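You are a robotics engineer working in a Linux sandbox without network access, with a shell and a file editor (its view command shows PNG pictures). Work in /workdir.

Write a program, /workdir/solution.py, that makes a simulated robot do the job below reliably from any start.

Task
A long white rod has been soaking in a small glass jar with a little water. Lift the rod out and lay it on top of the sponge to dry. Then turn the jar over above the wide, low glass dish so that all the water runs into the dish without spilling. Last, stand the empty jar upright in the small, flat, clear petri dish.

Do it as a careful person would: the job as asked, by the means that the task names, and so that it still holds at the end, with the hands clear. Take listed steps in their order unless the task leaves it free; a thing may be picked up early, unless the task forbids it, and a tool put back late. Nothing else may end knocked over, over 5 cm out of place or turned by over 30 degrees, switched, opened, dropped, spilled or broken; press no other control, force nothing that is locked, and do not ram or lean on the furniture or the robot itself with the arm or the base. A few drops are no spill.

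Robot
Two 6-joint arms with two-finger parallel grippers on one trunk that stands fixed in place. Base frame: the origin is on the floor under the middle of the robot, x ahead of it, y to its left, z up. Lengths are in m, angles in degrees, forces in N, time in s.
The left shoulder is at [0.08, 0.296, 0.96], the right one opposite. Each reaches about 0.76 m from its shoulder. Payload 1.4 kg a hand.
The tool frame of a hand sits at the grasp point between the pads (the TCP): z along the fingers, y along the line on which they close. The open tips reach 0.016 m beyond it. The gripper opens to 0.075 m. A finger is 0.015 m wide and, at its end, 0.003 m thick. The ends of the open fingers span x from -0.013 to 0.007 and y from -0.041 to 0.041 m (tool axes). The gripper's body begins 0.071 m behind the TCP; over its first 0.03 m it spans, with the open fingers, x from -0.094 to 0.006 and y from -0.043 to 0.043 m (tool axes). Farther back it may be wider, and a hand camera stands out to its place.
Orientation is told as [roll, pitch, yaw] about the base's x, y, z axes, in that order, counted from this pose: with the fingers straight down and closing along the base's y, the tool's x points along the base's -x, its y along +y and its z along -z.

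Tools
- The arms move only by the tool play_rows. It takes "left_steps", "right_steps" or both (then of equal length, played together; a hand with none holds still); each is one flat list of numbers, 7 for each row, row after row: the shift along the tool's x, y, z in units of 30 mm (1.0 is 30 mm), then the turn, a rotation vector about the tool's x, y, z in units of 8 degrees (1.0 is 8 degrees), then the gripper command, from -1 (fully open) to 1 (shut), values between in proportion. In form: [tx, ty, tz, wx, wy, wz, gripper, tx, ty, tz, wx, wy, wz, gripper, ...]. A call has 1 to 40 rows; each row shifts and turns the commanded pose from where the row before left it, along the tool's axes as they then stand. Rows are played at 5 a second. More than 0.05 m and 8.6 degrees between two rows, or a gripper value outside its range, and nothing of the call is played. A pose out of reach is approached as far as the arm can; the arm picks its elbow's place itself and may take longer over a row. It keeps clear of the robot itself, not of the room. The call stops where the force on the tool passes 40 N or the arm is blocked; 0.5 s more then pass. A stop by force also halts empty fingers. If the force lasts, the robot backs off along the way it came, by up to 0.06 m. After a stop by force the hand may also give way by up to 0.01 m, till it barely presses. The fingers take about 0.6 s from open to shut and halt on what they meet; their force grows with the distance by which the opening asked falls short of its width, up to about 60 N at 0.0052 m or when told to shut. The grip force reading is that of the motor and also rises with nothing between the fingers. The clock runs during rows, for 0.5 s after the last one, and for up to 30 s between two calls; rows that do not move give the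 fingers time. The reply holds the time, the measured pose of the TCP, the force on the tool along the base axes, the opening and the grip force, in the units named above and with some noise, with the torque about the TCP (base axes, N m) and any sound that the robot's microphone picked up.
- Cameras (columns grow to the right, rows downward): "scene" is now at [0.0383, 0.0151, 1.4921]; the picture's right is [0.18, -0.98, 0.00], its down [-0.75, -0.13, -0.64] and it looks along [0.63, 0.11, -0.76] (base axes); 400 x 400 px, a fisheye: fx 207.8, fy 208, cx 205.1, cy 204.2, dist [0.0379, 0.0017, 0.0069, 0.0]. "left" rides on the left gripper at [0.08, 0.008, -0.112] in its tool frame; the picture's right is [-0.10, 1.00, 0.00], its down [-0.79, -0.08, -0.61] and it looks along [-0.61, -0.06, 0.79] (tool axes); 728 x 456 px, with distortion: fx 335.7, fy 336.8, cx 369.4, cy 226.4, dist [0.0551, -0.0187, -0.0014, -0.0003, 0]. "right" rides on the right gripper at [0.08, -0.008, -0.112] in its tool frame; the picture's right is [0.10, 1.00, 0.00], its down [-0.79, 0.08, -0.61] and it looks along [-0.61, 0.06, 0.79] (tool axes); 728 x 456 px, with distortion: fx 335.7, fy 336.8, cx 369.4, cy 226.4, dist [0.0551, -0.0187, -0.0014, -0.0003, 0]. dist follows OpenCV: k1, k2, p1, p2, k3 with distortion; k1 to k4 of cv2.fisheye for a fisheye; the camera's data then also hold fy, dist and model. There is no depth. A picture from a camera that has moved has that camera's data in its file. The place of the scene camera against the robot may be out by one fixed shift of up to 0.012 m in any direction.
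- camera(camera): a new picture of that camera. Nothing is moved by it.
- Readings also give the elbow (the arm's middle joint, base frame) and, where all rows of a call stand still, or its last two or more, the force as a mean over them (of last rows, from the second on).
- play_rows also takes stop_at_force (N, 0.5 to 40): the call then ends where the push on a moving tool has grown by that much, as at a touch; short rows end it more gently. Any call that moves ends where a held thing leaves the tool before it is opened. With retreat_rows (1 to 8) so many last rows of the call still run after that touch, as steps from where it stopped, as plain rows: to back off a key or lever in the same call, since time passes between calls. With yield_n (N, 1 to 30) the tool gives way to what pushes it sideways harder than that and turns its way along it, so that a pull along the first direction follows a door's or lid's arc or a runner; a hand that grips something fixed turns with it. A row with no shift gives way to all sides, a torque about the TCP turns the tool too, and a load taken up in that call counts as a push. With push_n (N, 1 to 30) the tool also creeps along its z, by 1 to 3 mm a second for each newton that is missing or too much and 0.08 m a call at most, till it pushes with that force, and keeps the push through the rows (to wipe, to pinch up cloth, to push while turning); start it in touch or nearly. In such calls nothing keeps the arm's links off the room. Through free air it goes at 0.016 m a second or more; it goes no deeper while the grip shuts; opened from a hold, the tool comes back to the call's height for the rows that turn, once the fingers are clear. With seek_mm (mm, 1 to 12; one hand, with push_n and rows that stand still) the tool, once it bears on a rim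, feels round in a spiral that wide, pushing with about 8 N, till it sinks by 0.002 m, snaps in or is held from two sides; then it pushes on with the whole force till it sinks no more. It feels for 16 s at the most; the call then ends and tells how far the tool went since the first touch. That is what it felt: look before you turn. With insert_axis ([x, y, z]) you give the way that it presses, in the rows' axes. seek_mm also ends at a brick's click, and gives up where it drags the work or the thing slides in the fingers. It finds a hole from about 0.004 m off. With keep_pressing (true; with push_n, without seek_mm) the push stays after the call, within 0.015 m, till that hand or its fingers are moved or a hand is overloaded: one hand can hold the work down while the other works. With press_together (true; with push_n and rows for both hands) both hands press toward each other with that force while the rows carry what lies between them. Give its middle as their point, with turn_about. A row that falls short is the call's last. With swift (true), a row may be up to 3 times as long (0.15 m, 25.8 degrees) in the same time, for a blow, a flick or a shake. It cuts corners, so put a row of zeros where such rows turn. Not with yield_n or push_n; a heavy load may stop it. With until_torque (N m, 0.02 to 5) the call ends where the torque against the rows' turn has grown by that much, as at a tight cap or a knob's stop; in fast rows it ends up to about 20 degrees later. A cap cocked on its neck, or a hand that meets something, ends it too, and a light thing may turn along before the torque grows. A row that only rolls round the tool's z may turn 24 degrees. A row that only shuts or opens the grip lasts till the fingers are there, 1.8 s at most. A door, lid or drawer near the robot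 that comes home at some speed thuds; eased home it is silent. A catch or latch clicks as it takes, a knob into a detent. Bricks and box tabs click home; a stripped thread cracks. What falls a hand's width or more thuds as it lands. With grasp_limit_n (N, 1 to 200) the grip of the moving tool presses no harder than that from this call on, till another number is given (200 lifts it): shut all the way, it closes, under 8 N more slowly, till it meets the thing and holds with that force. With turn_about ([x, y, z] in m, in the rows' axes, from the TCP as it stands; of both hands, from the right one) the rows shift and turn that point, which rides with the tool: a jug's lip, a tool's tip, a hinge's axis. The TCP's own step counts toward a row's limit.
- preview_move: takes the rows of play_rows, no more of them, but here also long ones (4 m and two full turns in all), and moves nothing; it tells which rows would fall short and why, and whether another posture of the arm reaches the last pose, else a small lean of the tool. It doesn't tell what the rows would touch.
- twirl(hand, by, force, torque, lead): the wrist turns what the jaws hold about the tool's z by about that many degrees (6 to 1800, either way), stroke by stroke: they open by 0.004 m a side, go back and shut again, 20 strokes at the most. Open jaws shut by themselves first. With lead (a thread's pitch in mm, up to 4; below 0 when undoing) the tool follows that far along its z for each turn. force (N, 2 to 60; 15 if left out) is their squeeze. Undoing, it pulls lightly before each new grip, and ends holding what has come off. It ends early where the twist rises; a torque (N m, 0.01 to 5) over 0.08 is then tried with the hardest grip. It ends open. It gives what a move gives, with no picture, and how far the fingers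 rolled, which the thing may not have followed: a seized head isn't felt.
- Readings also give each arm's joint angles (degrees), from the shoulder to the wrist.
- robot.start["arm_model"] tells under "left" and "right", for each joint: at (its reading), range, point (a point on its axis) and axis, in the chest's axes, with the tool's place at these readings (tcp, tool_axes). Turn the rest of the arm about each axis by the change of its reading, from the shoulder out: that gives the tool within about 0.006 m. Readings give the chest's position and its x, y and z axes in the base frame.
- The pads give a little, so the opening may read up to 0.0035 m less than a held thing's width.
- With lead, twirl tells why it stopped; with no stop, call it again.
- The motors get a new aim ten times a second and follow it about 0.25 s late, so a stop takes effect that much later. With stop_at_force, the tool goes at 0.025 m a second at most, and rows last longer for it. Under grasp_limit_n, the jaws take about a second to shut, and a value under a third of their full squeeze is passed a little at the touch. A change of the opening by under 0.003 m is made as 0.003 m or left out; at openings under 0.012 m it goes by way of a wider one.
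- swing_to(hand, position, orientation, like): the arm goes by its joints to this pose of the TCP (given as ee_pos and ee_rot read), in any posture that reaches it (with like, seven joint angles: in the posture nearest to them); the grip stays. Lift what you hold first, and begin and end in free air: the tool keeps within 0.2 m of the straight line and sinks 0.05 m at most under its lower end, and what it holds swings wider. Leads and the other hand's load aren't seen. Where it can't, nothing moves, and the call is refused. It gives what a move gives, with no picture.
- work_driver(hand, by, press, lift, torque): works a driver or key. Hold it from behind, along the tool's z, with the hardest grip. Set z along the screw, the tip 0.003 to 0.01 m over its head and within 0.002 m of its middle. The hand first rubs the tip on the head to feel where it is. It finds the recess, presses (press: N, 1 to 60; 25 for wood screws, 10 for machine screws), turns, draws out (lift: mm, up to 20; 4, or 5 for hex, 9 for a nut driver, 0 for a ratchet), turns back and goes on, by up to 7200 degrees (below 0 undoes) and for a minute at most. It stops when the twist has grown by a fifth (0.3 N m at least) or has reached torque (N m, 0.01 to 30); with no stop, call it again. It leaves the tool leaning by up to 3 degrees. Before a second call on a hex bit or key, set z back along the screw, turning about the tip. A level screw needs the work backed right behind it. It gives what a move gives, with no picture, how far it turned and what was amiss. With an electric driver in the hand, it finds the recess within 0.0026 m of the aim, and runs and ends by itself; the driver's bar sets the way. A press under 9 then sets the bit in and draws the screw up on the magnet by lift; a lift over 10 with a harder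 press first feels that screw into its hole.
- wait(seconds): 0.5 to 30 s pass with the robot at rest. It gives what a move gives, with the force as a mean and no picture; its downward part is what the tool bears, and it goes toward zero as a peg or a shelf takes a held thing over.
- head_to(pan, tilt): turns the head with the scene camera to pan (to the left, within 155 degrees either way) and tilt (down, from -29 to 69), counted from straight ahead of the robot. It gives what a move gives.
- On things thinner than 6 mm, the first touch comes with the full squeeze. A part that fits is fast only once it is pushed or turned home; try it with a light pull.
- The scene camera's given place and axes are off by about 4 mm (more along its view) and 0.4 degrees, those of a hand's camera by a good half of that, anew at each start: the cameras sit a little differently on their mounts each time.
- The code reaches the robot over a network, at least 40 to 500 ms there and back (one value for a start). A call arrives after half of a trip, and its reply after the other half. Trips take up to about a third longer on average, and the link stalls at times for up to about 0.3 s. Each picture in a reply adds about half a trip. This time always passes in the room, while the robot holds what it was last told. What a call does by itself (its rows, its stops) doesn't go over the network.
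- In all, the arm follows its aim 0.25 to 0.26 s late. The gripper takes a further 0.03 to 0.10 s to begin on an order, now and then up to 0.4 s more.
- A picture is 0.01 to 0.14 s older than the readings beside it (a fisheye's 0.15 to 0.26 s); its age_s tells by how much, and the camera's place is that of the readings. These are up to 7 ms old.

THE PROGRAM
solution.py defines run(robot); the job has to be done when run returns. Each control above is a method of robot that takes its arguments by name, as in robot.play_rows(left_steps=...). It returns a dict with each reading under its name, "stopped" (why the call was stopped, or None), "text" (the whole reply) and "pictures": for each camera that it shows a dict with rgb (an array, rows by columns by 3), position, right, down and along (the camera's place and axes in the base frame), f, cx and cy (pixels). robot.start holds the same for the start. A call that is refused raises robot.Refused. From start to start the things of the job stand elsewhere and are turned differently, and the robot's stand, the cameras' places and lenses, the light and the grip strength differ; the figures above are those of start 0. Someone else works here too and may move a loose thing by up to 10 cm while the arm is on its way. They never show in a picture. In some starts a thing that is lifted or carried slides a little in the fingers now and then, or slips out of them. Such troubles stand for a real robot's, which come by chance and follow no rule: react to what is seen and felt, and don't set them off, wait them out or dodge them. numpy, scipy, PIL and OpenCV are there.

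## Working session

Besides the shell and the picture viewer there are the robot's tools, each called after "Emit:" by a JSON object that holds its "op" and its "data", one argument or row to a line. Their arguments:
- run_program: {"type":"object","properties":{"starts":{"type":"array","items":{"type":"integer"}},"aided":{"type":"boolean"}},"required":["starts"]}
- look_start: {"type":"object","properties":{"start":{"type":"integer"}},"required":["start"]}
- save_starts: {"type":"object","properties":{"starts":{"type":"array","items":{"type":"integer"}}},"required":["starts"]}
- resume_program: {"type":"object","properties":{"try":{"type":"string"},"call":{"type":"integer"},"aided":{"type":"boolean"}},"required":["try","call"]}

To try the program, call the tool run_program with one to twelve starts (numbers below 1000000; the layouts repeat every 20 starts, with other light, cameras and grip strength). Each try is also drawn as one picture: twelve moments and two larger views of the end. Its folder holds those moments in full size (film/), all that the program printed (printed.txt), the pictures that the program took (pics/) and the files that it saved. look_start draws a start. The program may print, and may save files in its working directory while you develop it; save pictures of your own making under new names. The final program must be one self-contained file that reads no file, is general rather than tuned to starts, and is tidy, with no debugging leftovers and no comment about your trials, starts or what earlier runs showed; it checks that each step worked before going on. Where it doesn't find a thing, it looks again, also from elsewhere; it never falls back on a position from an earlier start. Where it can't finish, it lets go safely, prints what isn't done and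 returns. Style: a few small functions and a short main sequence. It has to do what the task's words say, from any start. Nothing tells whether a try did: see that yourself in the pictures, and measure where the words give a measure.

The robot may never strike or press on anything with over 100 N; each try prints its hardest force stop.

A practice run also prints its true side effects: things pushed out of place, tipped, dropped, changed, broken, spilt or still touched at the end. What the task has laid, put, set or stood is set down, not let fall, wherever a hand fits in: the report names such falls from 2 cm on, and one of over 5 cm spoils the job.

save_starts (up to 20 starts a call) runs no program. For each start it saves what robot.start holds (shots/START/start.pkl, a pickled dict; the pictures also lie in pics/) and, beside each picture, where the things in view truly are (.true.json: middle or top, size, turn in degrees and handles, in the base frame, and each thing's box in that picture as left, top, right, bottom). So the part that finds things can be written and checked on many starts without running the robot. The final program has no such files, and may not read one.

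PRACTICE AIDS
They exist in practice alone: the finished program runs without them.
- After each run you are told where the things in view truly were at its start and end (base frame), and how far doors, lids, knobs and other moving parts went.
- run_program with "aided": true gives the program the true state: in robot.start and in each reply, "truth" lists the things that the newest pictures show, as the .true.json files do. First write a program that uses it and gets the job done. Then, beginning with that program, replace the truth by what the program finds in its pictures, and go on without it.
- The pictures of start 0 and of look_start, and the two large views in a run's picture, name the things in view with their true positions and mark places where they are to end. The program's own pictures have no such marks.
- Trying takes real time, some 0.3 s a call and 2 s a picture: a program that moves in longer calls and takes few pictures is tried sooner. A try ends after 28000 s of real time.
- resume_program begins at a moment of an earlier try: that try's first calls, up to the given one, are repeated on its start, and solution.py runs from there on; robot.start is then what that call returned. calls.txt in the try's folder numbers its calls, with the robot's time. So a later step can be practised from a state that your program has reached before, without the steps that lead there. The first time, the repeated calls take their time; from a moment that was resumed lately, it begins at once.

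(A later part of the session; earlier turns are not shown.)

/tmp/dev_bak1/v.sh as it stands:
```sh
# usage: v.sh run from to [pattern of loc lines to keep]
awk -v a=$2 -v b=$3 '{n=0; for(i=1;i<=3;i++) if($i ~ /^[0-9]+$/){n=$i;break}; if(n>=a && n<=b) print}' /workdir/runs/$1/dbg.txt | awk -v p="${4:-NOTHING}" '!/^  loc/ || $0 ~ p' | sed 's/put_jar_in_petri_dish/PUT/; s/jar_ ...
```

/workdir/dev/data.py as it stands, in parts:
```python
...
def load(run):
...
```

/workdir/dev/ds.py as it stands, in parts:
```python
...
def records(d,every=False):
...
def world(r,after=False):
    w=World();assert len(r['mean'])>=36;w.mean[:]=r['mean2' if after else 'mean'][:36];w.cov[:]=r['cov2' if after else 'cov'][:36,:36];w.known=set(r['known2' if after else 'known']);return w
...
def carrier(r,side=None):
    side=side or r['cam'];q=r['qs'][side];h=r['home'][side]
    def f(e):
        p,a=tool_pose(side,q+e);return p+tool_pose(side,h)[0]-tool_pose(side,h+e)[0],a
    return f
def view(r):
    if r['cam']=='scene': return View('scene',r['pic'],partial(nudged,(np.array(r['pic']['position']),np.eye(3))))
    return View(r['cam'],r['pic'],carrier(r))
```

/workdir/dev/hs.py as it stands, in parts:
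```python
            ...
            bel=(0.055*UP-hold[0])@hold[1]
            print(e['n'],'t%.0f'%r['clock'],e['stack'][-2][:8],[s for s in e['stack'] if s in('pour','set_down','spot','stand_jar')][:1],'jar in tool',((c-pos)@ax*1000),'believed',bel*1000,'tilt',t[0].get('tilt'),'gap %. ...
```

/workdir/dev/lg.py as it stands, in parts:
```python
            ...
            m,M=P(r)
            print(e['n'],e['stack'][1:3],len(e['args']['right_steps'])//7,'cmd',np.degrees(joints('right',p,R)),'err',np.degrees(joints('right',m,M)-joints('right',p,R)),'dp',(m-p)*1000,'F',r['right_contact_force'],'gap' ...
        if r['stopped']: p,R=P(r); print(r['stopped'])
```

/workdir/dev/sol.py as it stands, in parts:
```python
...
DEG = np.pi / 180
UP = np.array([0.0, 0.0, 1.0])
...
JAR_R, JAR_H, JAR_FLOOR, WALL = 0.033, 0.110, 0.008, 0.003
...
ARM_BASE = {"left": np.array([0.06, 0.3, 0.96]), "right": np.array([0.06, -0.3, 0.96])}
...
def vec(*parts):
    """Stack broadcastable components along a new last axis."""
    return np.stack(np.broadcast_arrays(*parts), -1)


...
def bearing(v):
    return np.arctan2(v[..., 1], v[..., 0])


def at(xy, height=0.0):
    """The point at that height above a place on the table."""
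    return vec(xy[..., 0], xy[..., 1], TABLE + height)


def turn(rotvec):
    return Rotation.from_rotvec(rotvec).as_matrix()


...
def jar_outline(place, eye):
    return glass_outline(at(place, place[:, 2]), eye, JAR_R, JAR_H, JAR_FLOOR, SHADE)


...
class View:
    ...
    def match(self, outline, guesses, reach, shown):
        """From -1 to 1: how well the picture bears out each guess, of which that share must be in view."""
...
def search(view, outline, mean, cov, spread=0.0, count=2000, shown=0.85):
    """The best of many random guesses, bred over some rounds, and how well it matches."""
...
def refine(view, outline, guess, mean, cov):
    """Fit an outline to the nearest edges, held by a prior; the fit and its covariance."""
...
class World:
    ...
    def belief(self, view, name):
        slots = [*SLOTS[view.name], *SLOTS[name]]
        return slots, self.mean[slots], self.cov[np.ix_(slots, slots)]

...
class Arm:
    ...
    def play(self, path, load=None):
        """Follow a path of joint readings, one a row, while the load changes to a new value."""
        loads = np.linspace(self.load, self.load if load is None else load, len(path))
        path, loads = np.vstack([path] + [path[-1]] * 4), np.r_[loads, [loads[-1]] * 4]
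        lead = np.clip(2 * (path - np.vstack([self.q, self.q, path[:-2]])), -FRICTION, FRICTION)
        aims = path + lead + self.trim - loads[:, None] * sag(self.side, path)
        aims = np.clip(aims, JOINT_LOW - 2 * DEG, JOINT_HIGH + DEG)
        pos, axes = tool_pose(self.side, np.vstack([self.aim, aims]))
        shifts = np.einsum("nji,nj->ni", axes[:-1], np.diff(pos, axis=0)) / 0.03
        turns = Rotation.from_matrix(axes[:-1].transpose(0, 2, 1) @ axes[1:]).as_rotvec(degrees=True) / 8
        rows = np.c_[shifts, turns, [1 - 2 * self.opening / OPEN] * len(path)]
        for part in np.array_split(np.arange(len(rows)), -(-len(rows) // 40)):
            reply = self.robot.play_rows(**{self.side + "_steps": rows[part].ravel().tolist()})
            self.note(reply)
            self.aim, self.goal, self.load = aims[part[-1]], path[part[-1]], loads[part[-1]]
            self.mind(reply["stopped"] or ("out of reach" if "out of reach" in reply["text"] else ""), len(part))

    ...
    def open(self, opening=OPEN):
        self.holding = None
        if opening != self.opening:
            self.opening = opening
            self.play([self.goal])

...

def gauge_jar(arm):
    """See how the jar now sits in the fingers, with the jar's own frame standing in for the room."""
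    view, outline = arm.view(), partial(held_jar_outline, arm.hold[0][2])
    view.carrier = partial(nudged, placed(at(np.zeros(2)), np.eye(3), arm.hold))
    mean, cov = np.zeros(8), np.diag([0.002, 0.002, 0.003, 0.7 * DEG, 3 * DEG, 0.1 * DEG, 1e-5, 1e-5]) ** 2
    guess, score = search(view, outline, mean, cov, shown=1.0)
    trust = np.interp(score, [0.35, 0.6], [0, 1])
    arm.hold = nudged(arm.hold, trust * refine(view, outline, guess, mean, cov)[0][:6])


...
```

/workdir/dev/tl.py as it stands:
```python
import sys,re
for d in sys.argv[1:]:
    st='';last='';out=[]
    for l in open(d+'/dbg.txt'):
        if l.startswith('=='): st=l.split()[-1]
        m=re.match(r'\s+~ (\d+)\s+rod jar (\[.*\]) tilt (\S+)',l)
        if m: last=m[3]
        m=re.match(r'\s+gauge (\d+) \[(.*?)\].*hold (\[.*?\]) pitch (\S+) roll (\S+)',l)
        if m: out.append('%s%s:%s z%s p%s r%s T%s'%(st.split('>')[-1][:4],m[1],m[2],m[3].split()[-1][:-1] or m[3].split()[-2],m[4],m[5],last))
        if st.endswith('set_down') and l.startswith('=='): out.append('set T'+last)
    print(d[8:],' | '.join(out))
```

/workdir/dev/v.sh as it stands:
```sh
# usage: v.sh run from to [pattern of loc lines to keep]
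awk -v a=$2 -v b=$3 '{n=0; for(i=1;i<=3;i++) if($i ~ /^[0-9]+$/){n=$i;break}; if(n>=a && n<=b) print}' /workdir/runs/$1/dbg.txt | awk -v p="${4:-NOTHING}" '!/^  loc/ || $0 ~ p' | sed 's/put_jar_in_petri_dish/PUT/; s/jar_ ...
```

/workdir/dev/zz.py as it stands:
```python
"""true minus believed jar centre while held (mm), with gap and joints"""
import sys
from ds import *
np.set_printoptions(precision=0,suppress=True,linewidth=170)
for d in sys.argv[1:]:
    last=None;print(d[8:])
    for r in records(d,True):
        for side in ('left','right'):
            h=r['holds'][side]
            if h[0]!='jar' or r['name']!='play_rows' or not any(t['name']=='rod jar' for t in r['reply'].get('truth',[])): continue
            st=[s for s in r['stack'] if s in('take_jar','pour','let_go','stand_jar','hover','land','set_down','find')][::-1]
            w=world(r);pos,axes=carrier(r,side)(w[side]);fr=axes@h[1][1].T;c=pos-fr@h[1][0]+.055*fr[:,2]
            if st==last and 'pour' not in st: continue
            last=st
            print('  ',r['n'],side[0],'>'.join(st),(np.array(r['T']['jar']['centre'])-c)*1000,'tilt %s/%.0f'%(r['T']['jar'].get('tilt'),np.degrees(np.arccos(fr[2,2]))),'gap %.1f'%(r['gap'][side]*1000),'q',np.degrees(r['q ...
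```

```bash
cd /workdir/dev; sh v.sh 039_start12 70 100 "right petri|right jar" | cut -c1-150; python3 tl.py ../runs/039_* ../runs/038_*
```

```text
 ~ 71 rod jar [0.523, 0.116, 1.057] tilt 6
== 72 202.2 PUT>stand_jar>find>spot><genexpr>
 ~ 72 rod jar [0.378, -0.26, 1.097] tilt 16
 loc 74 right petri dish OK [0.65, 0.63] [ 0.593 -0.238] [ 2. -2.]
== 75 207.3 PUT>stand_jar>hover
 ~ 75 rod jar [0.535, -0.247, 1.005] tilt 1
 ~ 76 rod jar [0.535, -0.247, 0.985] tilt 1
 settle 76 0 left [-0. -0.3 1.9] q [ 6. 11. 101. 14. 0. 1.]
== 77 216.8 PUT>stand_jar
 loc 77 right petri dish -- [0.2] [ 0.593 -0.238] [ 2. -2.]
== 78 216.8 PUT>stand_jar>look_again>find>spot><genexpr>
 ~ 78 rod jar [0.383, -0.264, 1.094] tilt 17
 loc 80 right petri dish OK [0.62, 0.61] [ 0.593 -0.238] [ 2. -2.]
== 81 221.3 PUT>stand_jar>look_again
 ~ 81 rod jar [0.532, -0.244, 0.976] tilt 2
== 82 229.8 PUT>stand_jar>land>land
 gauge 82 [0.51] None hold [ 2.3 1.4 76. ] pitch 39.2 roll -0.4 jar at [ 0.542 -0.243 0.974] tilt 1.5
 ~ 83 rod jar [0.583, -0.238, 0.978] tilt 3
 settle 83 0 left [-0.7 0.8 -0.8] q [ 7. 24. 84. 20. 0. 1.]
 ~ 84 rod jar [0.583, -0.238, 0.972] tilt 3
 ~ 85 rod jar [0.583, -0.238, 0.965] tilt 3
 ~ 86 rod jar [0.583, -0.239, 0.958] tilt 3
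 ~ 87 rod jar [0.583, -0.239, 0.952] tilt 3
 ~ 88 rod jar [0.585, -0.239, 0.948] tilt 2
 ~ 88 tri dish [0.594, -0.236, 0.887] tilt 0
 lower 81 True [[-0.5, 0.4, 0.5], [-0.9, 1.4, 0.5], [-0.7, 0.5, 0.6], [-0.1, 0.7, 1.6], [1.7, 0.6, 4.5]] hold z 76.0
== 89 245.6 PUT>stand_jar>set_down
 ~ 91 rod jar [0.593, -0.236, 0.943] tilt 10
== 93 255.4 IS_IN>find>spot><genexpr>
 loc 95 right jar OK [0.6] [ 0.597 -0.239 0.004] [ 4. -3.]
 loc 95 right petri dish OK [0.46, 0.48] [ 0.593 -0.238] [-1. -2.]
 loc 98 right petri dish OK [0.44] [ 0.593 -0.238] [-1. -2.]
 loc 98 right jar OK [0.55, 0.5] [ 0.596 -0.238 0.004] [ 3. -2.]
== 99 264.4 rod_is_drying>find_rod>spot><genexpr>
039_start10 land88:0.53 z69.3 p35.8 r-0.0 T1 | set T0
039_start11 land83:0.46 z66.1 p32.9 r0.2 T0 | land98:0.44 z115.5 p32.4 r0.3 T1 | set T0
039_start12 land82:0.51 z76. p39.2 r-0.4 T2 | set T2
039_start13 land75:0.62 z64.5 p39.6 r0.3 T0 | set T1
039_start14 land85:0.52 z66.4 p32.0 r-0.7 T1 | land102:0.55 z123.5 p31.5 r-1.1 T2 | set T1
039_start15 land82:0.68 z68.6 p34.9 r0.4 T1 | set T0
039_start16 land81:0.67 z63.5 p38.7 r0.1 T0 | set T0
039_start18 land83:0.56 z67.8 p37.9 r-0.1 T6 | land96:0.59 z79.6 p40.0 r-0.0 T3 | set T2
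039_start19 land73:0.69 z62.1 p37.7 r-0.1 T1 | set T1
039_start22 land79:0.8 z68.9 p38.4 r0.0 T1 | set T1 | land120:0.62 z83.3 p25.5 r-0.3 T1 | set T0
039_start8 land84:0.57 z66.6 p39.7 r-0.2 T0 | set T1
039_start9 land78:0.61 z65.3 p37.1 r-0.3 T1 | set T1
038_start0 land75:0.63 z62.4 p40.1 r0.2 T0 | set T1
038_start1 land81:0.56 z63.6 p34.0 r0.0 T1 | set T0
038_start2 land76:0.76 z63.4 p39.1 r0.0 T3 | set T0 | land117:0.61 z88.4 p24.2 r-0.1 T1 | set T1
038_start22 land78:0.69 z68.5 p37.9 r-0.0 T2 | set T1
038_start4 land79:0.6 z67.2 p33.4 r-0.2 T1 | set T0
038_start5 land85:0.72 z67.5 p41.1 r0.3 T0 | set T0
038_start6 land79:0.62 z71. p40.1 r-0.4 T1 | set T2
038_start7 land79:0.56 z67.2 p41.1 r-0.1 T1 | set T1
```

```bash
cd /workdir/dev; python3 - <<'E'
import pickle, cv2, numpy as np
ims=[]
for d,n in (('039_start11',83),('039_start14',85),('039_start12',82),('039_start13',75),('039_start18',83),('039_start12',77)):
    s,L=pickle.load(open('/workdir/runs/%s/log.pkl'%d,'rb'))
    for r in L:
        if r['n']==n:
            if d.endswith('12') and n==82: print([t for t in r['reply']['truth'] if t['name']=='rod jar'])
            ims.append(cv2.resize(r['reply']['pictures']['right']['rgb'],None,fx=.7,fy=.7,interpolation=cv2.INTER_AREA)[::-1,::-1])
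cv2.imwrite('/tmp/a.png',np.vstack([np.hstack(ims[:3]),np.hstack(ims[3:])])[...,::-1])
E
sh v.sh 039_start11 104 125 "right jar" | cut -c1-120 | head -50; python3 zz.py ../runs/039_start11 ../runs/039_start14 ../runs/039_start12 ../runs/039_start18| cut -c1-90
```

```text
[{'name': 'rod jar', 'centre': [0.532, -0.244, 0.976], 'size': [0.066, 0.066, 0.11], 'yaw': -67.0, 'tilt': 2, 'foot_top_z': [0.92, 1.033]}]
 ~ 104 rod jar [0.582, -0.24, 0.951] tilt 0
== 105 267.3 PUT>stand_jar>set_down
 ~ 105 rod jar [0.583, -0.239, 0.949] tilt 0
 ~ 107 rod jar [24.802, -15.966, -60.002] tilt 92
 ! 107 heard: crash
== 109 277.2 IS_IN>find>spot><genexpr>
 loc 111 right jar -- [0.12] [ 0.59 -0.24 0.004] [-24212. 15726.]
 loc 114 right jar -- [0.16] [ 0.59 -0.24 0.004] [-24212. 15726.]
 loc 117 right jar -- [0.12, 0.27] [ 0.59 -0.24 0.004] [-24212. 15726.]
 loc 120 right jar -- [0.12, 0.24] [ 0.59 -0.24 0.004] [-24212. 15726.]
 loc 123 right jar -- [0.17, 0.25] [ 0.59 -0.24 0.004] [-24212. 15726.]
== 124 305.7 IS_IN>find>spot
039_start11
   63 r take_jar [-4.  2. -2.] tilt 0/0 gap 62.5 q [48. 61. 14. -2.  1.] e 1.6
   65 r pour [-11.   1. -45.] tilt 3/3 gap 62.3 q [37. 39. 42. -1.  1.] e 1.6
   67 r pour [ 18. -12. -32.] tilt 45/45 gap 62.3 q [ 51.  38.  20.   1. -48.] e 1.6
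   69 r pour [ 35. -12.  10.] tilt 99/98 gap 62.3 q [  56.   50.   -3.   -1. -109.] e 1.6
   70 r pour [21.  2. 33.] tilt 135/135 gap 62.3 q [  72.   40.  -56.   32. -108.] e 1.6
   72 r pour [ -8.   1. -45.] tilt 4/5 gap 62.3 q [46. 37. 34. -1.  0.] e 1.6
   73 r stand_jar>find [-25.  -1. -40.] tilt 20/20 gap 62.3 q [-7. 86. 63. -2.  1.] e 1.6
   76 r stand_jar>hover [-10.   1. -47.] tilt 2/0 gap 62.3 q [  9. 103.  12.  -1.   1.] e 
   84 r stand_jar>land>land [ -6.   1. -41.] tilt 2/3 gap 62.3 q [19. 97.  4. -1.  1.] e 0
   90 r stand_jar [-8.  1.  8.] tilt 4/4 gap 62.3 q [19. 91. 16. -1.  1.] e 0.9
   95 r stand_jar>hover [-8.  1.  7.] tilt 1/0 gap 62.3 q [ 7. 93. 22. -1.  1.] e 0.9
   99 r stand_jar>land>land [-8.  0.  8.] tilt 0/0 gap 62.3 q [18. 88. 16. -1.  1.] e 0.9
   105 r stand_jar>set_down [-8.  2.  7.] tilt 0/0 gap 62.3 q [19. 95.  8. -1.  1.] e 0.9
039_start14
   65 r take_jar [-4.  0. -1.] tilt 0/0 gap 62.5 q [45. 65. 10.  0. -0.] e 4.0
   67 r pour [ -7.  -1. -55.] tilt 1/4 gap 62.2 q [39. 37. 41.  2. -1.] e 4.0
   69 r pour [ 23. -15. -42.] tilt 44/45 gap 62.2 q [ 53.  35.  18.   3. -50.] e 4.0
   71 r pour [ 43. -14.   4.] tilt 98/97 gap 62.2 q [  57.   48.   -4.    1. -110.] e 4.0
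   72 r pour [29.  3. 34.] tilt 133/135 gap 62.2 q [  72.   40.  -59.   34. -109.] e 4.0
   74 r pour [ -8.  -2. -55.] tilt 1/6 gap 62.2 q [48. 32. 34.  1. -1.] e 4.0
   75 r stand_jar>find [-24.  -5. -48.] tilt 22/20 gap 62.2 q [-12.  88.  63.   1.  -1.] e
   78 r stand_jar>hover [ -8.  -0. -55.] tilt 4/0 gap 62.2 q [  2. 110.   9.   2.  -1.] e 
   86 r stand_jar>land>land [ -1.   0. -49.] tilt 4/5 gap 62.2 q [ 12. 105.  -3.   0.  -1.
   92 r stand_jar [-5. -1.  6.] tilt 4/2 gap 62.2 q [12. 99. 10.  0. -1.] e 3.2
   97 r stand_jar>hover [-4.  1.  6.] tilt 3/1 gap 62.2 q [ 1. 99. 20.  1. -1.] e 3.2
   103 r stand_jar>land>land [-3. -0.  4.] tilt 1/0 gap 62.2 q [11. 95. 13.  0. -1.] e 3.2
   109 r stand_jar>set_down [-4. -1.  5.] tilt 0/1 gap 62.2 q [ 12. 102.   4.   0.  -1.] e
039_start12
   62 r take_jar [-7. -7. -1.] tilt 0/0 gap 62.5 q [54. 46. 26.  1.  2.] e 1.2
   64 r pour [-4. -7. -1.] tilt 6/7 gap 62.5 q [37. 37. 45.  3.  1.] e 1.2
   66 r pour [-3. -8. -3.] tilt 45/45 gap 62.5 q [ 52.  36.  21.   3. -48.] e 1.2
   68 r pour [ -1. -10.  -1.] tilt 97/97 gap 62.5 q [  54.   53.   -5.    1. -108.] e 1.2
   69 r pour [-0. -6. -3.] tilt 136/136 gap 62.5 q [  69.   46.  -59.   34. -107.] e 1.2
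   71 r pour [-5. -6. -1.] tilt 6/7 gap 62.5 q [46. 37. 37.  2.  1.] e 1.2
   72 r stand_jar>find [-8. -0.  4.] tilt 16/17 gap 62.5 q [-5. 84. 63.  1.  2.] e 1.2
   75 r stand_jar>hover [-7. -2. -1.] tilt 1/0 gap 62.5 q [11. 96. 19. -0.  1.] e 0.7
   78 r stand_jar>find [-4. -2.  2.] tilt 17/17 gap 62.5 q [-4. 83. 64. -0.  2.] e 0.7
   81 r stand_jar [-8. -2. -2.] tilt 2/1 gap 62.5 q [ 12. 102.  14.   0.   1.] e 0.7
   83 r stand_jar>land>land [-10.  -1.   3.] tilt 3/0 gap 62.5 q [24. 84. 20.  0.  1.] e 0
   89 r stand_jar>set_down [-10.  -1.   3.] tilt 2/1 gap 62.5 q [24. 91. 12.  0.  1.] e 0.
039_start18
   67 r take_jar [-3. -3. -2.] tilt 0/0 gap 62.5 q [49. 58. 16.  2.  0.] e 0.7
   69 r pour [  1.  -4. -16.] tilt 6/3 gap 62.5 q [37. 42. 42.  3. -1.] e 0.7
   71 r pour [  9.  -5. -12.] tilt 45/45 gap 62.5 q [ 50.  40.  20.   5. -50.] e 0.7
   73 r pour [15. -6. -2.] tilt 96/98 gap 62.2 q [  55.   52.   -3.    3. -110.] e 0.7
   74 r pour [10.  2.  7.] tilt 135/135 gap 62.2 q [  72.   42.  -56.   36. -108.] e 0.7
   76 r pour [  1.  -4. -12.] tilt 6/3 gap 62.2 q [46. 38. 36.  3. -1.] e 0.7
   77 r stand_jar>find [ -5.  -2. -15.] tilt 14/20 gap 62.2 q [-8. 87. 64.  2. -0.] e 0.7
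   80 r stand_jar>hover [ -4.  -3. -15.] tilt 5/1 gap 62.2 q [  5. 108.  11.   1.   1.] e 
   84 r stand_jar>land>land [ -4.   2. -10.] tilt 2/0 gap 62.2 q [19. 95. 13.  1.  0.] e 1
   91 r stand_jar [-3.  2.  1.] tilt 2/1 gap 62.2 q [19. 94. 14.  1.  1.] e 1.7
   93 r stand_jar>hover [-3.  2. -7.] tilt 2/0 gap 62.2 q [ 7. 99. 21.  1.  1.] e 1.7
   97 r stand_jar>land>land [-2.  3. -3.] tilt 1/0 gap 62.2 q [20. 88. 20.  1.  0.] e 2.1
   103 r stand_jar>set_down [-3.  2. -2.] tilt 1/0 gap 62.2 q [21. 95. 12.  1.  0.] e 2.1
```

View /tmp/a.png

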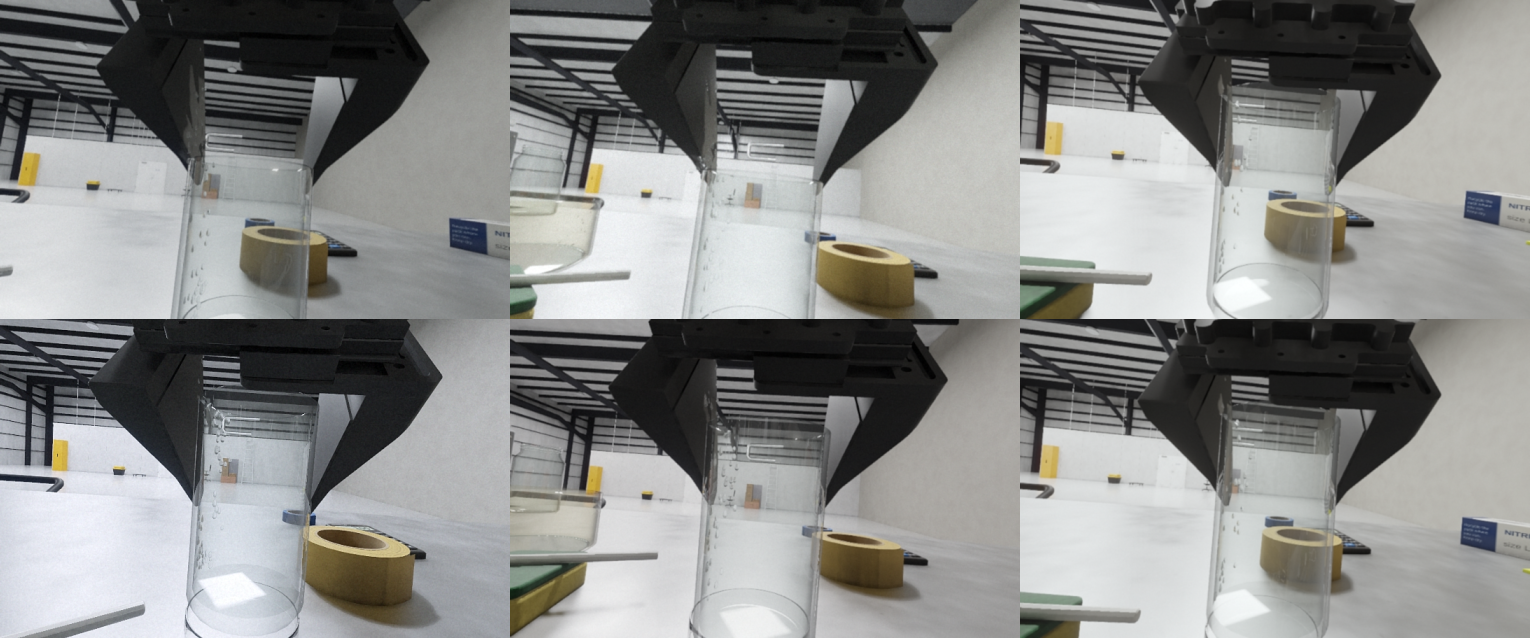

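```bash
cd /workdir/dev; cat > le.py <<'E'
"""landing errors: (true jar - believed jar) - (true petri - believed petri), radial/tangential; z; nominal hold vs gauged hold"""
import sys
from ds import *
np.set_printoptions(precision=0,suppress=True,linewidth=170)
for d in sys.argv[1:]:
    row='';h0=None;prev=None;sd=None
    for r in records(d,True):
        for side in ('left','right'):
            h=r['holds'][side]
            if h[0]!='jar': continue
            if 'take_jar' in r['stack']: h0=h[1];row=''
            if 'stand_jar' not in r['stack'] or 'jar' not in r['T'] or 'find' in r['stack']: continue
            def err(w,hold):
                pos,axes=carrier(r,side)(w[side]);fr=axes@hold[1].T;c=pos-fr@hold[0]+.055*fr[:,2]
                e=np.array(r['T']['jar']['centre'])-c;e[:2]-=np.array(r['T']['petri dish']['centre'][:2])-w['petri dish']
                return (e@turn(bearing(c-ARM_BASE[side])*UP)*1000).round().astype(int),c
            if r['name']=='camera' and 'confirm' in r['stack']: row+=' c%s>%s'%(err(world(r),h0)[0],err(world(r,True),h0)[0][:2])
            if r['name']=='camera' and 'gauge_jar' in r['stack']: row+=' g%s>%s'%(err(world(r),h0)[0],err(world(r),r['holds2'][side][1])[0])
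            if 'set_down' in r['stack'] and 'bear' in r['stack']: sd=' hc %.0f T%s true %.0f'%((err(world(r),h0)[1][2]-.939)*1000,r['T']['jar']['tilt'],(r['T']['jar']['centre'][2]-.939)*1000)
    print(d[8:].replace('_start','.'),re.sub(' +',' ',row).replace('[ ','['),sd,flush=True)
E
python3 le.py ../runs/031_start{5,8,10,17} ../runs/037_* ../runs/038_* ../runs/039_*
```

```text
031.5  c[1 0 6]>[2 -1] c[2 -1 7]>[2 -1] g[2 -1 6]>[0 -1 1]  hc -7 T1 true 0
031.8  c[-4 1 -1]>[-5 0] c[-5 -1 2]>[-5 -1] g[-3 -1 -2]>[-2 -1 -3]  hc 0 T1 true 0
031.10  c[0 -2 -3]>[-1 -2] c[-1 -3 -2]>[-1 -2] g[-1 -2 0]>[-2 -2 0]  hc 0 T1 true 0
031.17   hc -6 T4 true 2
037.17  c[-3 -1 -4]>[-2 2] c[-2 0 -1]>[-2 2] g[-2 2 -1]>[-2 1 1]  hc -1 T0 true 0
037.2  c[8 -6 -10]>[8 -6] c[7 -4 -19]>[7 -4] g[7 -4 -19]>[4 -1 -19] c[26 -7 -18]>[26 -7] c[26 -3 -19]>[26 -3] g[26 -3 -19]>[23 -1 2]  hc 19 T1 true 0
037.22  c[6 -1 -15]>[6 -1] c[6 -1 -16]>[6 -1] g[6 -1 -16]>[4 -1 -16] c[10 0 -15]>[10 0] c[10 -1 -15]>[10 -1] g[10 -1 -15]>[8 -1 0]  hc 15 T0 true 0
037.23  c[-1 0 -4]>[-1 0] c[-1 -1 -3]>[-1 -1] g[-1 -1 -3]>[-3 -1 -3]  hc 2 T1 true 0
037.26  c[-6 -1 -2]>[-6 -2] c[-7 -1 1]>[-6 -2] g[-6 -2 0]>[-4 -1 2]  hc 1 T3 true 1
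037.3  c[-2 -2 -3]>[-2 -2] c[-2 -3 -2]>[-2 -3] g[-2 -3 -2]>[-3 -4 -2]  hc 1 T0 true 0
038.0  c[0 -3 0]>[0 -1] g[0 -1 1]>[-3 -1 1]  hc -1 T0 true 0
038.1  c[0 1 -4]>[-1 3] g[-1 3 -2]>[-1 1 -1]  hc 1 T0 true 0
038.2  c[-2 -5 -4]>[-2 -5] g[-2 -5 -4]>[-2 -3 -4]  hc 5 T1 true 0
038.22  None
038.4  c[-2 2 -7]>[-3 3] g[-3 3 -5]>[-2 1 0]  hc 4 T1 true 0
038.5  c[0 0 -4]>[0 0] g[-1 0 -4]>[-1 -1 1]  hc 3 T0 true 0
038.6  c[-2 -1 -3]>[-2 -2] g[-2 -2 0]>[-2 0 9]  hc 0 T2 true 1
038.7  c[-3 -1 -2]>[-4 0] g[-4 0 -2]>[-3 -2 2]  hc 2 T2 true 1
039.10  c[1 -1 -5]>[1 -1] g[0 0 -4]>[1 0 -2]  hc 4 T1 true 0
039.11  c[-12 -1 -46]>[-12 -2] g[-12 -2 -44]>[-12 -2 -41] c[-43 -1 -45]>[-43 -1] g[-43 -1 -45]>[-43 -1 7]  hc 55 T0 true 10
039.12  c[-7 -4 -1]>[-7 -4] g[-6 -3 -2]>[-8 -2 2]  hc 9 T2 true 9
039.13  c[1 -4 -3]>[0 -3] g[0 -3 -3]>[-1 -2 -1]  hc 1 T1 true 0
039.14  c[-17 -1 -53]>[-17 -1] g[-17 -1 -53]>[-15 0 -50] c[-45 3 -55]>[-45 3] g[-45 3 -55]>[-42 3 5]  hc 64 T0 true 10
039.15  c[-2 -3 1]>[-2 -2] g[-2 -2 3]>[-3 -1 9]  hc -4 T0 true 0
039.16  c[0 -1 -2]>[-1 -1] g[-1 -1 0]>[-2 0 1]  hc -0 T0 true 0
039.18  c[-3 -6 -18]>[-4 -4] g[-4 -4 -16]>[-2 -2 -11] c[-9 -1 -23]>[-8 -1] g[-8 -1 -22]>[-5 0 -4]  hc 19 T1 true 1
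039.19  c[0 1 -2]>[0 2] g[0 2 1]>[-2 -1 0]  hc -1 T1 true 0
039.22  c[-2 -3 -2]>[-2 -3] g[-2 -3 -2]>[-1 -3 -2]  hc 2 T0 true 0
039.8  c[0 -1 1]>[0 -1] g[0 -1 0]>[-1 0 4]  hc 1 T2 true 1
039.9  c[-3 2 -3]>[-2 1] g[-2 1 -1]>[-4 1 2]  hc 2 T1 true 0
```

```bash
cd /workdir/dev; cat fe.py fm4.py; timeout 300 python3 fm4.py 2>&1 | tail -30
```

```text
"""per picture arm errors with the things pinned to the truth"""
import sys
from ds import *
from multiprocessing import Pool
def one(d):
    out=[];prev={}
    for r in records(d):
        if r['cam']=='scene' or 'gauge_jar' in r['stack']: continue
        side=r['cam'];w=world(r,True);v=View(side,r['pic'],r['q']);held=r['holds'][side][0]
        w.set(side,prev.get(side,w[side]),np.diag(np.array([.8,.8,1,1.5,1.2,1.2])*DEG)**2)
        seen=[];pm=w[side]
        for n in ('sponge','dish','jar','petri dish'):
            if n==held or n not in r['T'] or n not in w.known: continue
            p=list(r['T'][n]['centre'][:2])+([w['sponge'][2]] if n=='sponge' else [])
            w.set(n,p,np.diag([.0005,.0005,.03][:len(p)])**2)
            if w.locate(v,n,shown=.6): seen.append(n)
        if len(seen)>=2:
            prev[side]=w[side];s=SLOTS[side]
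            out.append(dict(run=d,n=r['n'],side=side,q=r['q'],e=w[side],cov=w.cov[np.ix_(s,s)],held=held,seen=seen,est=r["mean2"][s],prior=pm))
    return out
if __name__=='__main__':
    with Pool(2) as p: R=sum(p.map(one,sys.argv[1:]),[])
    pickle.dump(R,open('fe.pkl','wb'));print(len(R))
import pickle,numpy as np
from sol import *
from ds import qof
from scipy.optimize import minimize
np.set_printoptions(precision=1,suppress=True,linewidth=170)
R=pickle.load(open('fe.pkl','rb'))
P=np.diag(np.array([.8,.8,1,1.5,1.2,1.2])*DEG)**2;Pi=np.linalg.inv(P)
def jac(side,q):
    p,a=tool_pose(side,q);J=[]
    for j in range(6):
        d=np.zeros(6);d[j]=1e-5;p2,a2=tool_pose(side,q+d)
        J.append(np.r_[p2-p,Rotation.from_matrix(a2@a.T).as_rotvec()]/1e-5)
    return np.array(J).T,p,a
runs=[k for k in sorted({(r['run'],r['side']) for r in R}) if sum((r['run'],r['side'])==k for r in R)>=4]
Q0={k:qof(pickle.load(open(k[0]+'/log.pkl','rb'))[0],k[1]) for k in runs}
for r in R:
    q=r['q']+r['e'];r['J'],p,r['a']=jac(r['side'],q);r['Ji']=np.linalg.inv(r['J']);Ci=np.linalg.inv(r['cov']);r['H']=Ci-Pi;r['h']=Ci@r['e']-Pi@r['prior']
    pts=arm_points(r['side'],q);hand=p-0.13*r['a'][:,2];r['lev']=np.array([((hand-x)@level(q[0])) for x in pts[:3]])
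def fit(qref,const,show=False,sb=1e-4):
    tot=[]
    for k in runs:
        rs=[r for r in R if (r['run'],r['side'])==k];K=-jac(k[1],Q0[k] if qref is None else qref)[0][:3] if qref is not False else np.zeros((3,6))
        A=0;b=0;D=[];S=np.r_[[2*DEG]*6,[.003]*3,[.3*DEG]*3,[sb]*3]
        for r in rs:
            a=r['a'];Ji=r['Ji'];F=np.hstack([np.eye(6)+Ji[:,:3]@K,Ji@np.block([[a,0*a],[0*a,a]]),Ji[:,:3]])
            c=C(r,k,const)
            h=r['h']-r['H']@c;A=A+F.T@r['H']@F;b=b+F.T@h;D.append((F,r['H'],h))
        x=np.linalg.solve(A+np.diag(S**-2.),b)
        for F,H,h in D: d=np.linalg.solve(H+Pi,h-H@F@x);tot.append(d@(H+Pi)@d)
        if show: print('     ',np.degrees(x[:6]),x[6:9]*1e3,x[12:]*1e3)
    return np.mean(tot)

def rad(side,q): return np.linalg.norm((tool_pose(side,q)[0]-ARM_BASE[side])[:2])
models={
 'none':(1,lambda r,k,c:0*r['e']),
 'cart':(1,lambda r,k,c:r['Ji'][:,2]*c[0]*10*(rad(k[1],r['q'])**2-rad(k[1],Q0[k])**2)),
 'cart+z':(2,lambda r,k,c:r['Ji'][:,2]*(c[1]+c[0]*10*(rad(k[1],r['q'])**2-rad(k[1],Q0[k])**2))),
 'cart+z+load':(3,lambda r,k,c:r['Ji'][:,2]*(c[1]+c[2]*(r['held']=='jar')+c[0]*10*(rad(k[1],r['q'])**2-rad(k[1],Q0[k])**2))),
 'shoulder':(1,lambda r,k,c:np.r_[0,c[0]*10*(rad(k[1],r['q'])-rad(k[1],Q0[k])),0,0,0,0]),
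 'shoulder+z':(2,lambda r,k,c:r['Ji'][:,2]*c[1]+np.r_[0,c[0]*10*(rad(k[1],r['q'])-rad(k[1],Q0[k])),0,0,0,0]),
 'q1':(1,lambda r,k,c:np.r_[0,c[0]*10*(r['q'][1]-Q0[k][1]),0,0,0,0]),
 'lev':(3,lambda r,k,c:np.r_[0,c[:3]*(r['lev']-[.33,.25,.0])*10,0,0]),
}
for name,(n,C) in models.items():
    o=minimize(lambda c:fit(None,c/1e3),np.zeros(n),method='BFGS',options=dict(maxiter=20));print(name,'%.1f'%o.fun,o.x)
    if name in('cart','shoulder'): fit(None,o.x/1e3,1)
none 31.9 [0.]
cart 30.7 [-1.8]
      [-0.5 -0.2  0.5  1.1  1.5 -1. ] [ 0.4  1.5 -1.1] [0.1 0.1 0.1]
      [ 0.1 -0.2  0.3  2.8  0.5 -2.2] [ 1.2 -1.7 -0.9] [0. 0. 0.]
      [ 0.1  0.2 -0.2 -0.1  1.3  4.6] [-2.2  4.3 -0.6] [ 0.1 -0.   0. ]
      [ 0.8  0.3  0.3 -0.2 -2.1  0.6] [ 1.5  0.8 -6.1] [ 0.1 -0.1  0.1]
      [ 0.6 -1.5  0.9 -1.8  2.   4.9] [ 1.1 -6.2 -2. ] [-0. -0.  0.]
      [-0.  -0.6  0.1  1.1  0.6  0.6] [ 2.3  2.5 -5. ] [0.2 0.1 0.1]
      [ 0.4 -0.2 -0.7  5.3  0.4  0.4] [-2.9 -0.5 -5. ] [ 0. -0.  0.]
      [-0.   0.5 -0.5  0.3 -0.3 -0.2] [-5.6  2.1 -2.3] [ 0.1 -0.1  0.1]
      [-0.4  0.3 -0.1  5.7  2.4  0.6] [-0.6 -0.6 -7. ] [-0.  -0.1 -0.1]
      [ 0.1 -0.4  0.6  3.5 -0.4  1.1] [ 1.4  0.9 -5.9] [ 0.2 -0.2  0.1]
cart+z 30.0 [-2.2  3.8]
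cart+z+load 29.6 [-2.4  4.2 -0.7]
shoulder 30.3 [3.5]
      [-0.4 -0.6  0.8  1.   1.5 -1.2] [ 0.   1.6 -0.7] [0.1 0.1 0.1]
      [ 0.1 -0.7  0.6  2.7  0.4 -2.2] [ 1.  -1.7 -0.3] [0. 0. 0.]
      [ 0.1 -0.3  0.1 -0.2  1.2  4.6] [-2.6  4.4 -0. ] [ 0.1 -0.   0. ]
      [ 0.8 -0.1  0.6 -0.3 -2.1  0.5] [ 1.2  1.  -5.5] [ 0.1 -0.1  0.1]
      [ 0.6 -2.1  1.  -1.7  2.   4.9] [ 1.2 -6.2 -0.7] [-0. -0.  0.]
      [-0.  -1.2  0.3  1.   0.6  0.5] [ 2.2  2.7 -4.1] [0.2 0.1 0.1]
      [ 0.4 -0.9 -0.4  5.2  0.3  0.4] [-2.3 -0.6 -3.5] [0. 0. 0.]
      [ 0.  -0.1 -0.2  0.2 -0.2 -0.2] [-5.7  2.2 -1.2] [ 0.1 -0.1  0.1]
      [-0.4 -0.3  0.3  5.5  2.4  0.6] [-0.7 -0.5 -6.2] [-0.1 -0.1 -0.1]
      [ 0.1 -0.8  0.8  3.5 -0.4  1. ] [ 0.9  1.  -5.4] [ 0.3 -0.2  0.1]
shoulder+z 29.6 [4.3 4. ]
q1 28.9 [1.2]
lev 28.0 [ 5.5 -1.6 -3. ]
```

```bash
cd /workdir/dev; for r in "039_start11 62 65" "039_start14 64 67" "039_start18 66 69" "037_start26 60 70" "039_start12 61 64"; do sh v.sh $r | grep -v settle; echo; done; grep -n "slipped" ../runs/0*/dbg.txt | head -20; cat > sl2.py <<'E'
"""slide along the jar's axis, per call"""
import sys
from ds import *
for d in sys.argv[1:]:
    out='';last=0;h0=None
    for r in records(d,True):
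        for side in ('left','right'):
            h=r['holds'][side]
            if h[0]!='jar' or r['name']!='play_rows' or not any(t['name']=='rod jar' for t in r['reply'].get('truth',[])): continue
            w=world(r);pos,axes=carrier(r,side)(w[side])
            first='take_jar' in r['stack'] and 'bear' in r['stack']
            if first or h0 is None: h0=h[1]
            fr=axes@h0[1].T;c=pos-fr@h0[0]+.055*fr[:,2];s=-(np.array(r['T']['jar']['centre'])-c)@fr[:,2]*1000
            if first: out+=' [%d h%.0f]'%(r['n'],h0[0][2]*1000);last=s
            if s-last>7: out+=' %d:%s +%.0f z%.0f'%(r['n'],[x for x in r['stack'] if x in('take_jar','pour','let_go','hover','land','set_down','find','stand_jar')][0],s-last,(r['T']['jar']['centre'][2]-.935)*1000);last=s
    if '+' in out: print(d[8:].replace('_start','.'),out)
E
python3 sl2.py ../runs/03[1-9]_*
```

```text
 ~ 62 rod jar [0.637, -0.016, 0.935] tilt 0
 ~ 64 rod jar [0.63, -0.019, 0.949] tilt 2
== 65 163.9 empty_jar>pour
 ~ 65 rod jar [0.505, 0.084, 1.069] tilt 3

 ~ 66 rod jar [0.631, -0.017, 0.936] tilt 3
== 67 185.3 empty_jar>pour
 ~ 67 rod jar [0.512, 0.092, 1.061] tilt 1

 ~ 66 rod jar [0.639, -0.019, 0.935] tilt 0
 ~ 68 rod jar [0.64, -0.02, 0.988] tilt 1
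== 69 176.0 empty_jar>pour
 ~ 69 rod jar [0.508, 0.08, 1.093] tilt 6

 ~ 63 rod jar [0.637, -0.088, 0.935] tilt 0
 ~ 65 rod jar [0.637, -0.083, 0.935] tilt 0
 ! 65 stopped in row 10 (right hand): the held thing left the tool; the commanded pose is now the measured one
TROUBLE 66 the right arm stopped: the jar slipped out
== 67 158.1 empty_jar>take_jar>find>spot

 ~ 61 rod jar [0.638, -0.019, 0.935] tilt 0
 ~ 63 rod jar [0.631, -0.023, 0.99] tilt 1
== 64 166.5 empty_jar>pour
 ~ 64 rod jar [0.493, 0.085, 1.114] tilt 6

../runs/029_start2/dbg.txt:195:TROUBLE 117 the right arm stopped: the jar slipped out
../runs/032_start2/dbg.txt:256:TROUBLE 136 the right arm stopped: the jar slipped out
../runs/037_start26/dbg.txt:110:TROUBLE 66 the right arm stopped: the jar slipped out
032.2  [73 h64] [133 h88] 135:find +633 z-400
032.22  [72 h64] 76:find +9 z152 85:hover +10 z52 [121 h94]Traceback (most recent call last):
  File "/workdir/dev/sl2.py", line 6, in <module>
    for r in records(d,True):
             ~~~~~~~^^^^^^^^
  File "/workdir/dev/ds.py", line 9, in records
    st,L=pickle.load(open(d+'/log.pkl','rb'))
                     ~~~~^^^^^^^^^^^^^^^^^^^
FileNotFoundError: [Errno 2] No such file or directory: '../runs/033_start3/log.pkl'
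```

```bash
cd /workdir/dev; python3 sl2.py $(for d in ../runs/0{29,30,31,37,38,39}_*; do [ -f $d/log.pkl ] && echo $d; done) 2>&1 | tail -20; sh v.sh 032_start2 130 137; sh v.sh 029_start2 110 118; grep -h "11 \|64 " ../runs/039_start11/calls.txt | cut -c1-200 | head -5
```

```text
029.2  [72 h63] 88:set_down +7 z0 [114 h93] 116:find +106 z0 [137 h93] 162:stand_jar +9 z18
030.2  [65 h62] 66:take_jar +31 z1 [133 h91] [158 h91] [183 h91] 200:stand_jar +12 z11
030.3  [66 h67] 70:find +7 z165 [123 h97]
030.5  [62 h68] 64:pour +7 z174 80:pour +8 z111 87:find +9 z151
030.8  [66 h69] 85:pour +8 z121 [257 h59] 259:find +9 z173 263:stand_jar +9 z41 [298 h56]
037.2  [67 h63] [128 h95] 133:hover +8 z33 141:stand_jar +9 z14
037.22  [67 h63] 71:pour +8 z122 77:hover +8 z51 [110 h88] 115:hover +9 z41
037.26  [64 h63] 65:take_jar +80 z0 [83 h63]
038.22  [65 h63] 74:pour +14 z107
039.11  [63 h63] 64:take_jar +39 z14 76:hover +7 z26
039.14  [65 h63] 66:take_jar +55 z1
039.18  [67 h63] 69:pour +13 z158 93:hover +8 z66
039.22  [67 h63] 82:land +7 z10 [111 h83]
 settle 130 0 left [-0.2 -0.4 -0.6] q [ 28. 30. 93. -11. -1. -1.]
 ~ 131 rod jar [0.579, -0.025, 0.935] tilt 0
 gauge 132 [0.47] None hold [ 3.7 0. 88.4] pitch 23.5 roll 0.0 jar at [ 0.582 -0.021 0.935] tilt 0.1
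 ~ 134 rod jar [0.578, -0.025, 0.952] tilt 1
== 135 391.0 PUT>stand_jar>find>spot
 ~ 135 ring rod [0.583, -0.15, 0.916] tilt 90
 ~ 135 rod jar [0.251, 0.043, 0.535] tilt 111
 ! 135 stopped in row 9 (right hand): the held thing left the tool; the commanded pose is now the measured one
 ~ 136 rod jar [0.633, 0.571, 0.035] tilt 90
 ! 136 heard: thud, thud
TROUBLE 136 the right arm stopped: the jar slipped out
== 137 394.9 IS_IN>find>spot
 ~ 137 rod jar [0.823, 0.849, 0.033] tilt 90
 settle 110 0 left [-0.7 0.1 -0.5] q [27. 32. 84. -2. 0. -2.]
 settle 111 0 left [-0. 0.3 0.2] q [27. 42. 70. 1. -0. -1.]
 gauge 113 [0.98] None hold [-0.2 -0.3 93.3] pitch 26.3 roll -0.4 jar at [ 0.642 -0.014 0.935] tilt 1.4
 ~ 114 rod jar [0.634, -0.017, 0.936] tilt 1
 ~ 115 rod jar [0.634, -0.017, 0.955] tilt 0
== 116 299.4 PUT>stand_jar>find>spot
 ~ 116 rod jar [0.639, -0.02, 0.935] tilt 0
 ! 116 stopped in row 5 (right hand): the held thing left the tool; the commanded pose is now the measured one
TROUBLE 117 the right arm stopped: the jar slipped out
== 118 302.8 IS_IN>find>spot
11 29.5 s camera
64 163.9 s play_rows
111 282.2 s camera
164 416.2 s camera
211 543.8 s play_rows
```

```bash
cd /workdir/dev; cat > gp.py <<'E'
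import sys
from ds import *
for d in sys.argv[1:]:
    out='';
    for r in records(d,True):
        for side in ('left','right'):
            if 'take_jar' in r['stack'] and ('grasp' in r['stack'] or r['holds'][side][0]=='jar') and r['name']=='play_rows' and side+'_steps' in str(r['reply'].get('text','')+side+'_steps') and r['gap'][side]<.07:
                rp=r['reply'];out+=(' |' if 'grasp' in r['stack'] else '')+' %.1f/%.0f/%.1f'%(r['gap'][side]*1e3,rp[side+'_finger_force'],rp[side+'_contact_force'][2])
    print(d[8:].replace('_start','.'),out)
E
python3 gp.py ../runs/030_start2 ../runs/03[789]_*
```

```text
030.2  | 62.4/56/1.2 62.4/56/-3.4 61.6/56/-0.4 | 62.7/56/-0.2 62.7/56/-3.0 62.7/57/-3.6 | 63.6/56/-1.2 63.6/56/-1.0 63.6/56/-1.9 | 62.7/56/0.2 62.7/56/-2.2 62.7/56/-2.0
037.17  | 65.0/51/0.5 65.0/51/-2.7 65.0/51/-3.6
037.2  | 62.4/56/-2.0 62.4/56/-1.5 62.4/56/-3.0 | 62.4/56/-0.8 62.4/56/-0.2 62.4/56/-3.7
037.22  | 62.4/56/-0.2 62.4/55/-4.3 62.4/56/-1.8 | 62.4/55/0.1 62.4/56/-2.4 62.4/56/-2.1
037.23  | 65.1/56/0.4 65.1/56/-1.3 65.1/56/-3.4 | 62.5/56/0.7 62.5/56/-0.2 62.5/56/-3.9
037.26  | 63.5/58/0.4 63.5/58/-1.7 0.0/43/-0.7 | 65.0/58/1.1 65.0/58/-0.7 65.0/58/-0.3
037.3  | 65.1/56/-0.6 65.1/56/-0.2 65.1/56/-3.6 | 62.6/56/-1.0 62.6/56/-2.9 62.6/56/-0.5
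038.0  | 62.6/60/0.5 62.6/60/-1.6 62.6/60/-5.2
038.1  | 62.6/59/0.4 62.6/58/-0.1 62.6/59/-2.6
038.2  | 62.4/56/0.3 62.4/56/-1.6 62.4/56/-4.2 | 63.7/56/0.6 63.7/56/-1.5 63.7/56/-3.1
038.22  | 62.4/56/0.3 62.4/56/-0.1 62.4/56/-3.8
038.4  | 62.4/54/-0.5 62.4/54/-0.9 62.4/54/-2.8
038.5  | 62.6/51/0.0 62.6/51/-2.9 62.6/51/-3.6
038.6  | 63.4/58/1.2 63.4/58/-1.5 63.4/58/-4.1
038.7  | 62.4/55/2.5 62.4/55/0.1 62.4/55/-2.3
039.10  | 65.3/50/0.2 65.3/50/-0.4 65.3/50/-1.1
039.11  | 62.5/54/0.6 62.5/54/0.2 62.3/54/-1.5
039.12  | 62.5/50/0.1 62.5/50/-2.5 62.5/50/-2.2
039.13  | 62.9/53/-0.3 62.9/53/-2.4 62.9/53/-3.9
039.14  | 62.5/53/-0.5 62.5/53/-4.5 62.2/53/-0.6
039.15  | 63.1/58/0.9 63.1/58/-1.0 63.1/58/-0.4
039.16  | 63.6/54/1.5 63.6/55/-1.6 63.6/55/-0.8
039.18  | 62.5/51/0.7 62.5/51/0.3 62.5/50/-2.9
039.19  | 62.6/53/0.2 62.6/53/-1.4 62.6/53/-5.9
039.22  | 62.4/56/1.3 62.4/57/-3.6 62.4/56/-4.9 | 64.7/56/0.9 64.7/56/-1.3 64.7/56/-2.8
039.8  | 63.2/50/0.0 63.2/50/-2.8 63.2/50/-0.1
039.9  | 63.0/51/1.5 63.0/51/-1.2 63.0/51/-1.8
```

```bash
cd /workdir/dev; cat > ln.py <<'E'
import sys
from ds import *
from scipy.linalg import block_diag
from multiprocessing import Pool
def leaning_jar_outline(place, eye):
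    middle, lean = at(place, place[:, 2] + JAR_H / 2)[:, None], turn(vec(place[:, 3], place[:, 4], 0.0))
    return [(middle + (points - middle) @ lean, kind) for points, kind in jar_outline(place, eye)]
def one(d):
    R=[r for r in records(d) if 'jar_is_in_petri_dish' in r['stack'] and r['cam']!='scene']
    if not R: return d
    r=R[-1];v=view(r);w=world(r,True);_,mean,cov=w.belief(v,'jar');row=''
    for extra in (0,.003):
        m,c=np.r_[mean,0,0],block_diag(cov+np.diag([0]*6+[extra**2]*3),np.eye(2)*(6*DEG)**2)
        g,s=search(v,leaning_jar_outline,m,c);f=refine(v,leaning_jar_outline,g,m,c)[0]
        row+=' | %.2f %s'%(s,np.degrees(f[-2:]).round(1))
    return d[8:]+' T%s'%r['T']['jar']['tilt']+row+' up %.2f'%v.match(jar_outline,mean[None],1.5,.85)[0]
with Pool(2) as p: print('\n'.join(p.map(one,sys.argv[1:])))
E
python3 ln.py ../runs/037_* ../runs/038_start{0,1,2,4,5,6,7} ../runs/039_start{8,9,10,12,13,15,16,18,19,22}
```

```text
037_start17 T0 | 0.41 [1.3 0.5] | 0.40 [1.8 0.5] up 0.37
037_start2 T0 | 0.69 [0.3 0.2] | 0.69 [0.2 0.2] up 0.68
037_start22 T0 | 0.69 [ 0.3 -0.3] | 0.71 [ 0.2 -0.1] up 0.67
037_start23 T0 | 0.62 [0.2 0.1] | 0.63 [ 0.2 -0. ] up 0.61
037_start26 T0 | 0.60 [0.4 1. ] | 0.61 [0.3 1.3] up 0.57
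037_start3 T0 | 0.61 [ 0.3 -0.3] | 0.63 [0.2 0. ] up 0.57
038_start0 T0 | 0.67 [0.  0.2] | 0.68 [0.1 0.3] up 0.65
038_start1 T0 | 0.62 [0.3 0.1] | 0.64 [0.3 0.3] up 0.61
038_start2 T0 | 0.63 [-0.2  0.3] | 0.63 [-0.   0.3] up 0.60
038_start4 T0 | 0.71 [-0.4  0.1] | 0.71 [-0.4  0.3] up 0.70
038_start5 T0 | 0.64 [-0.2  1.1] | 0.64 [-0.1  1. ] up 0.61
038_start6 T0 | 0.65 [-0.1 -0.1] | 0.66 [-0.  -0.5] up 0.61
038_start7 T0 | 0.58 [0.1 0.2] | 0.59 [0.1 0.6] up 0.55
039_start8 T0 | 0.48 [-0.   0.6] | 0.56 [ 1.  -5.1] up 0.46
039_start9 T0 | 0.50 [-0.5  1.7] | 0.51 [-0.4  0.9] up 0.49
039_start10 T0 | 0.38 [5.9 6.9] | 0.43 [-0.6  1.3] up 0.20
039_start12 T10 | 0.50 [0.9 2.2] | 0.53 [0.9 1.8] up 0.50
039_start13 T0 | 0.66 [ 0.1 -0.2] | 0.68 [0.  0.1] up 0.64
039_start15 T0 | 0.64 [0.1 1. ] | 0.66 [-0.2  1.6] up 0.60
039_start16 T0 | 0.55 [0.2 1.1] | 0.56 [0.2 1.3] up 0.51
039_start18 T0 | 0.67 [ 0.1 -0.9] | 0.69 [ 0.  -0.8] up 0.62
039_start19 T0 | 0.65 [-0.1  0.4] | 0.66 [-0.2  0.5] up 0.63
039_start22 T0 | 0.70 [-0.1  0.2] | 0.70 [0.2 0.2] up 0.70
```

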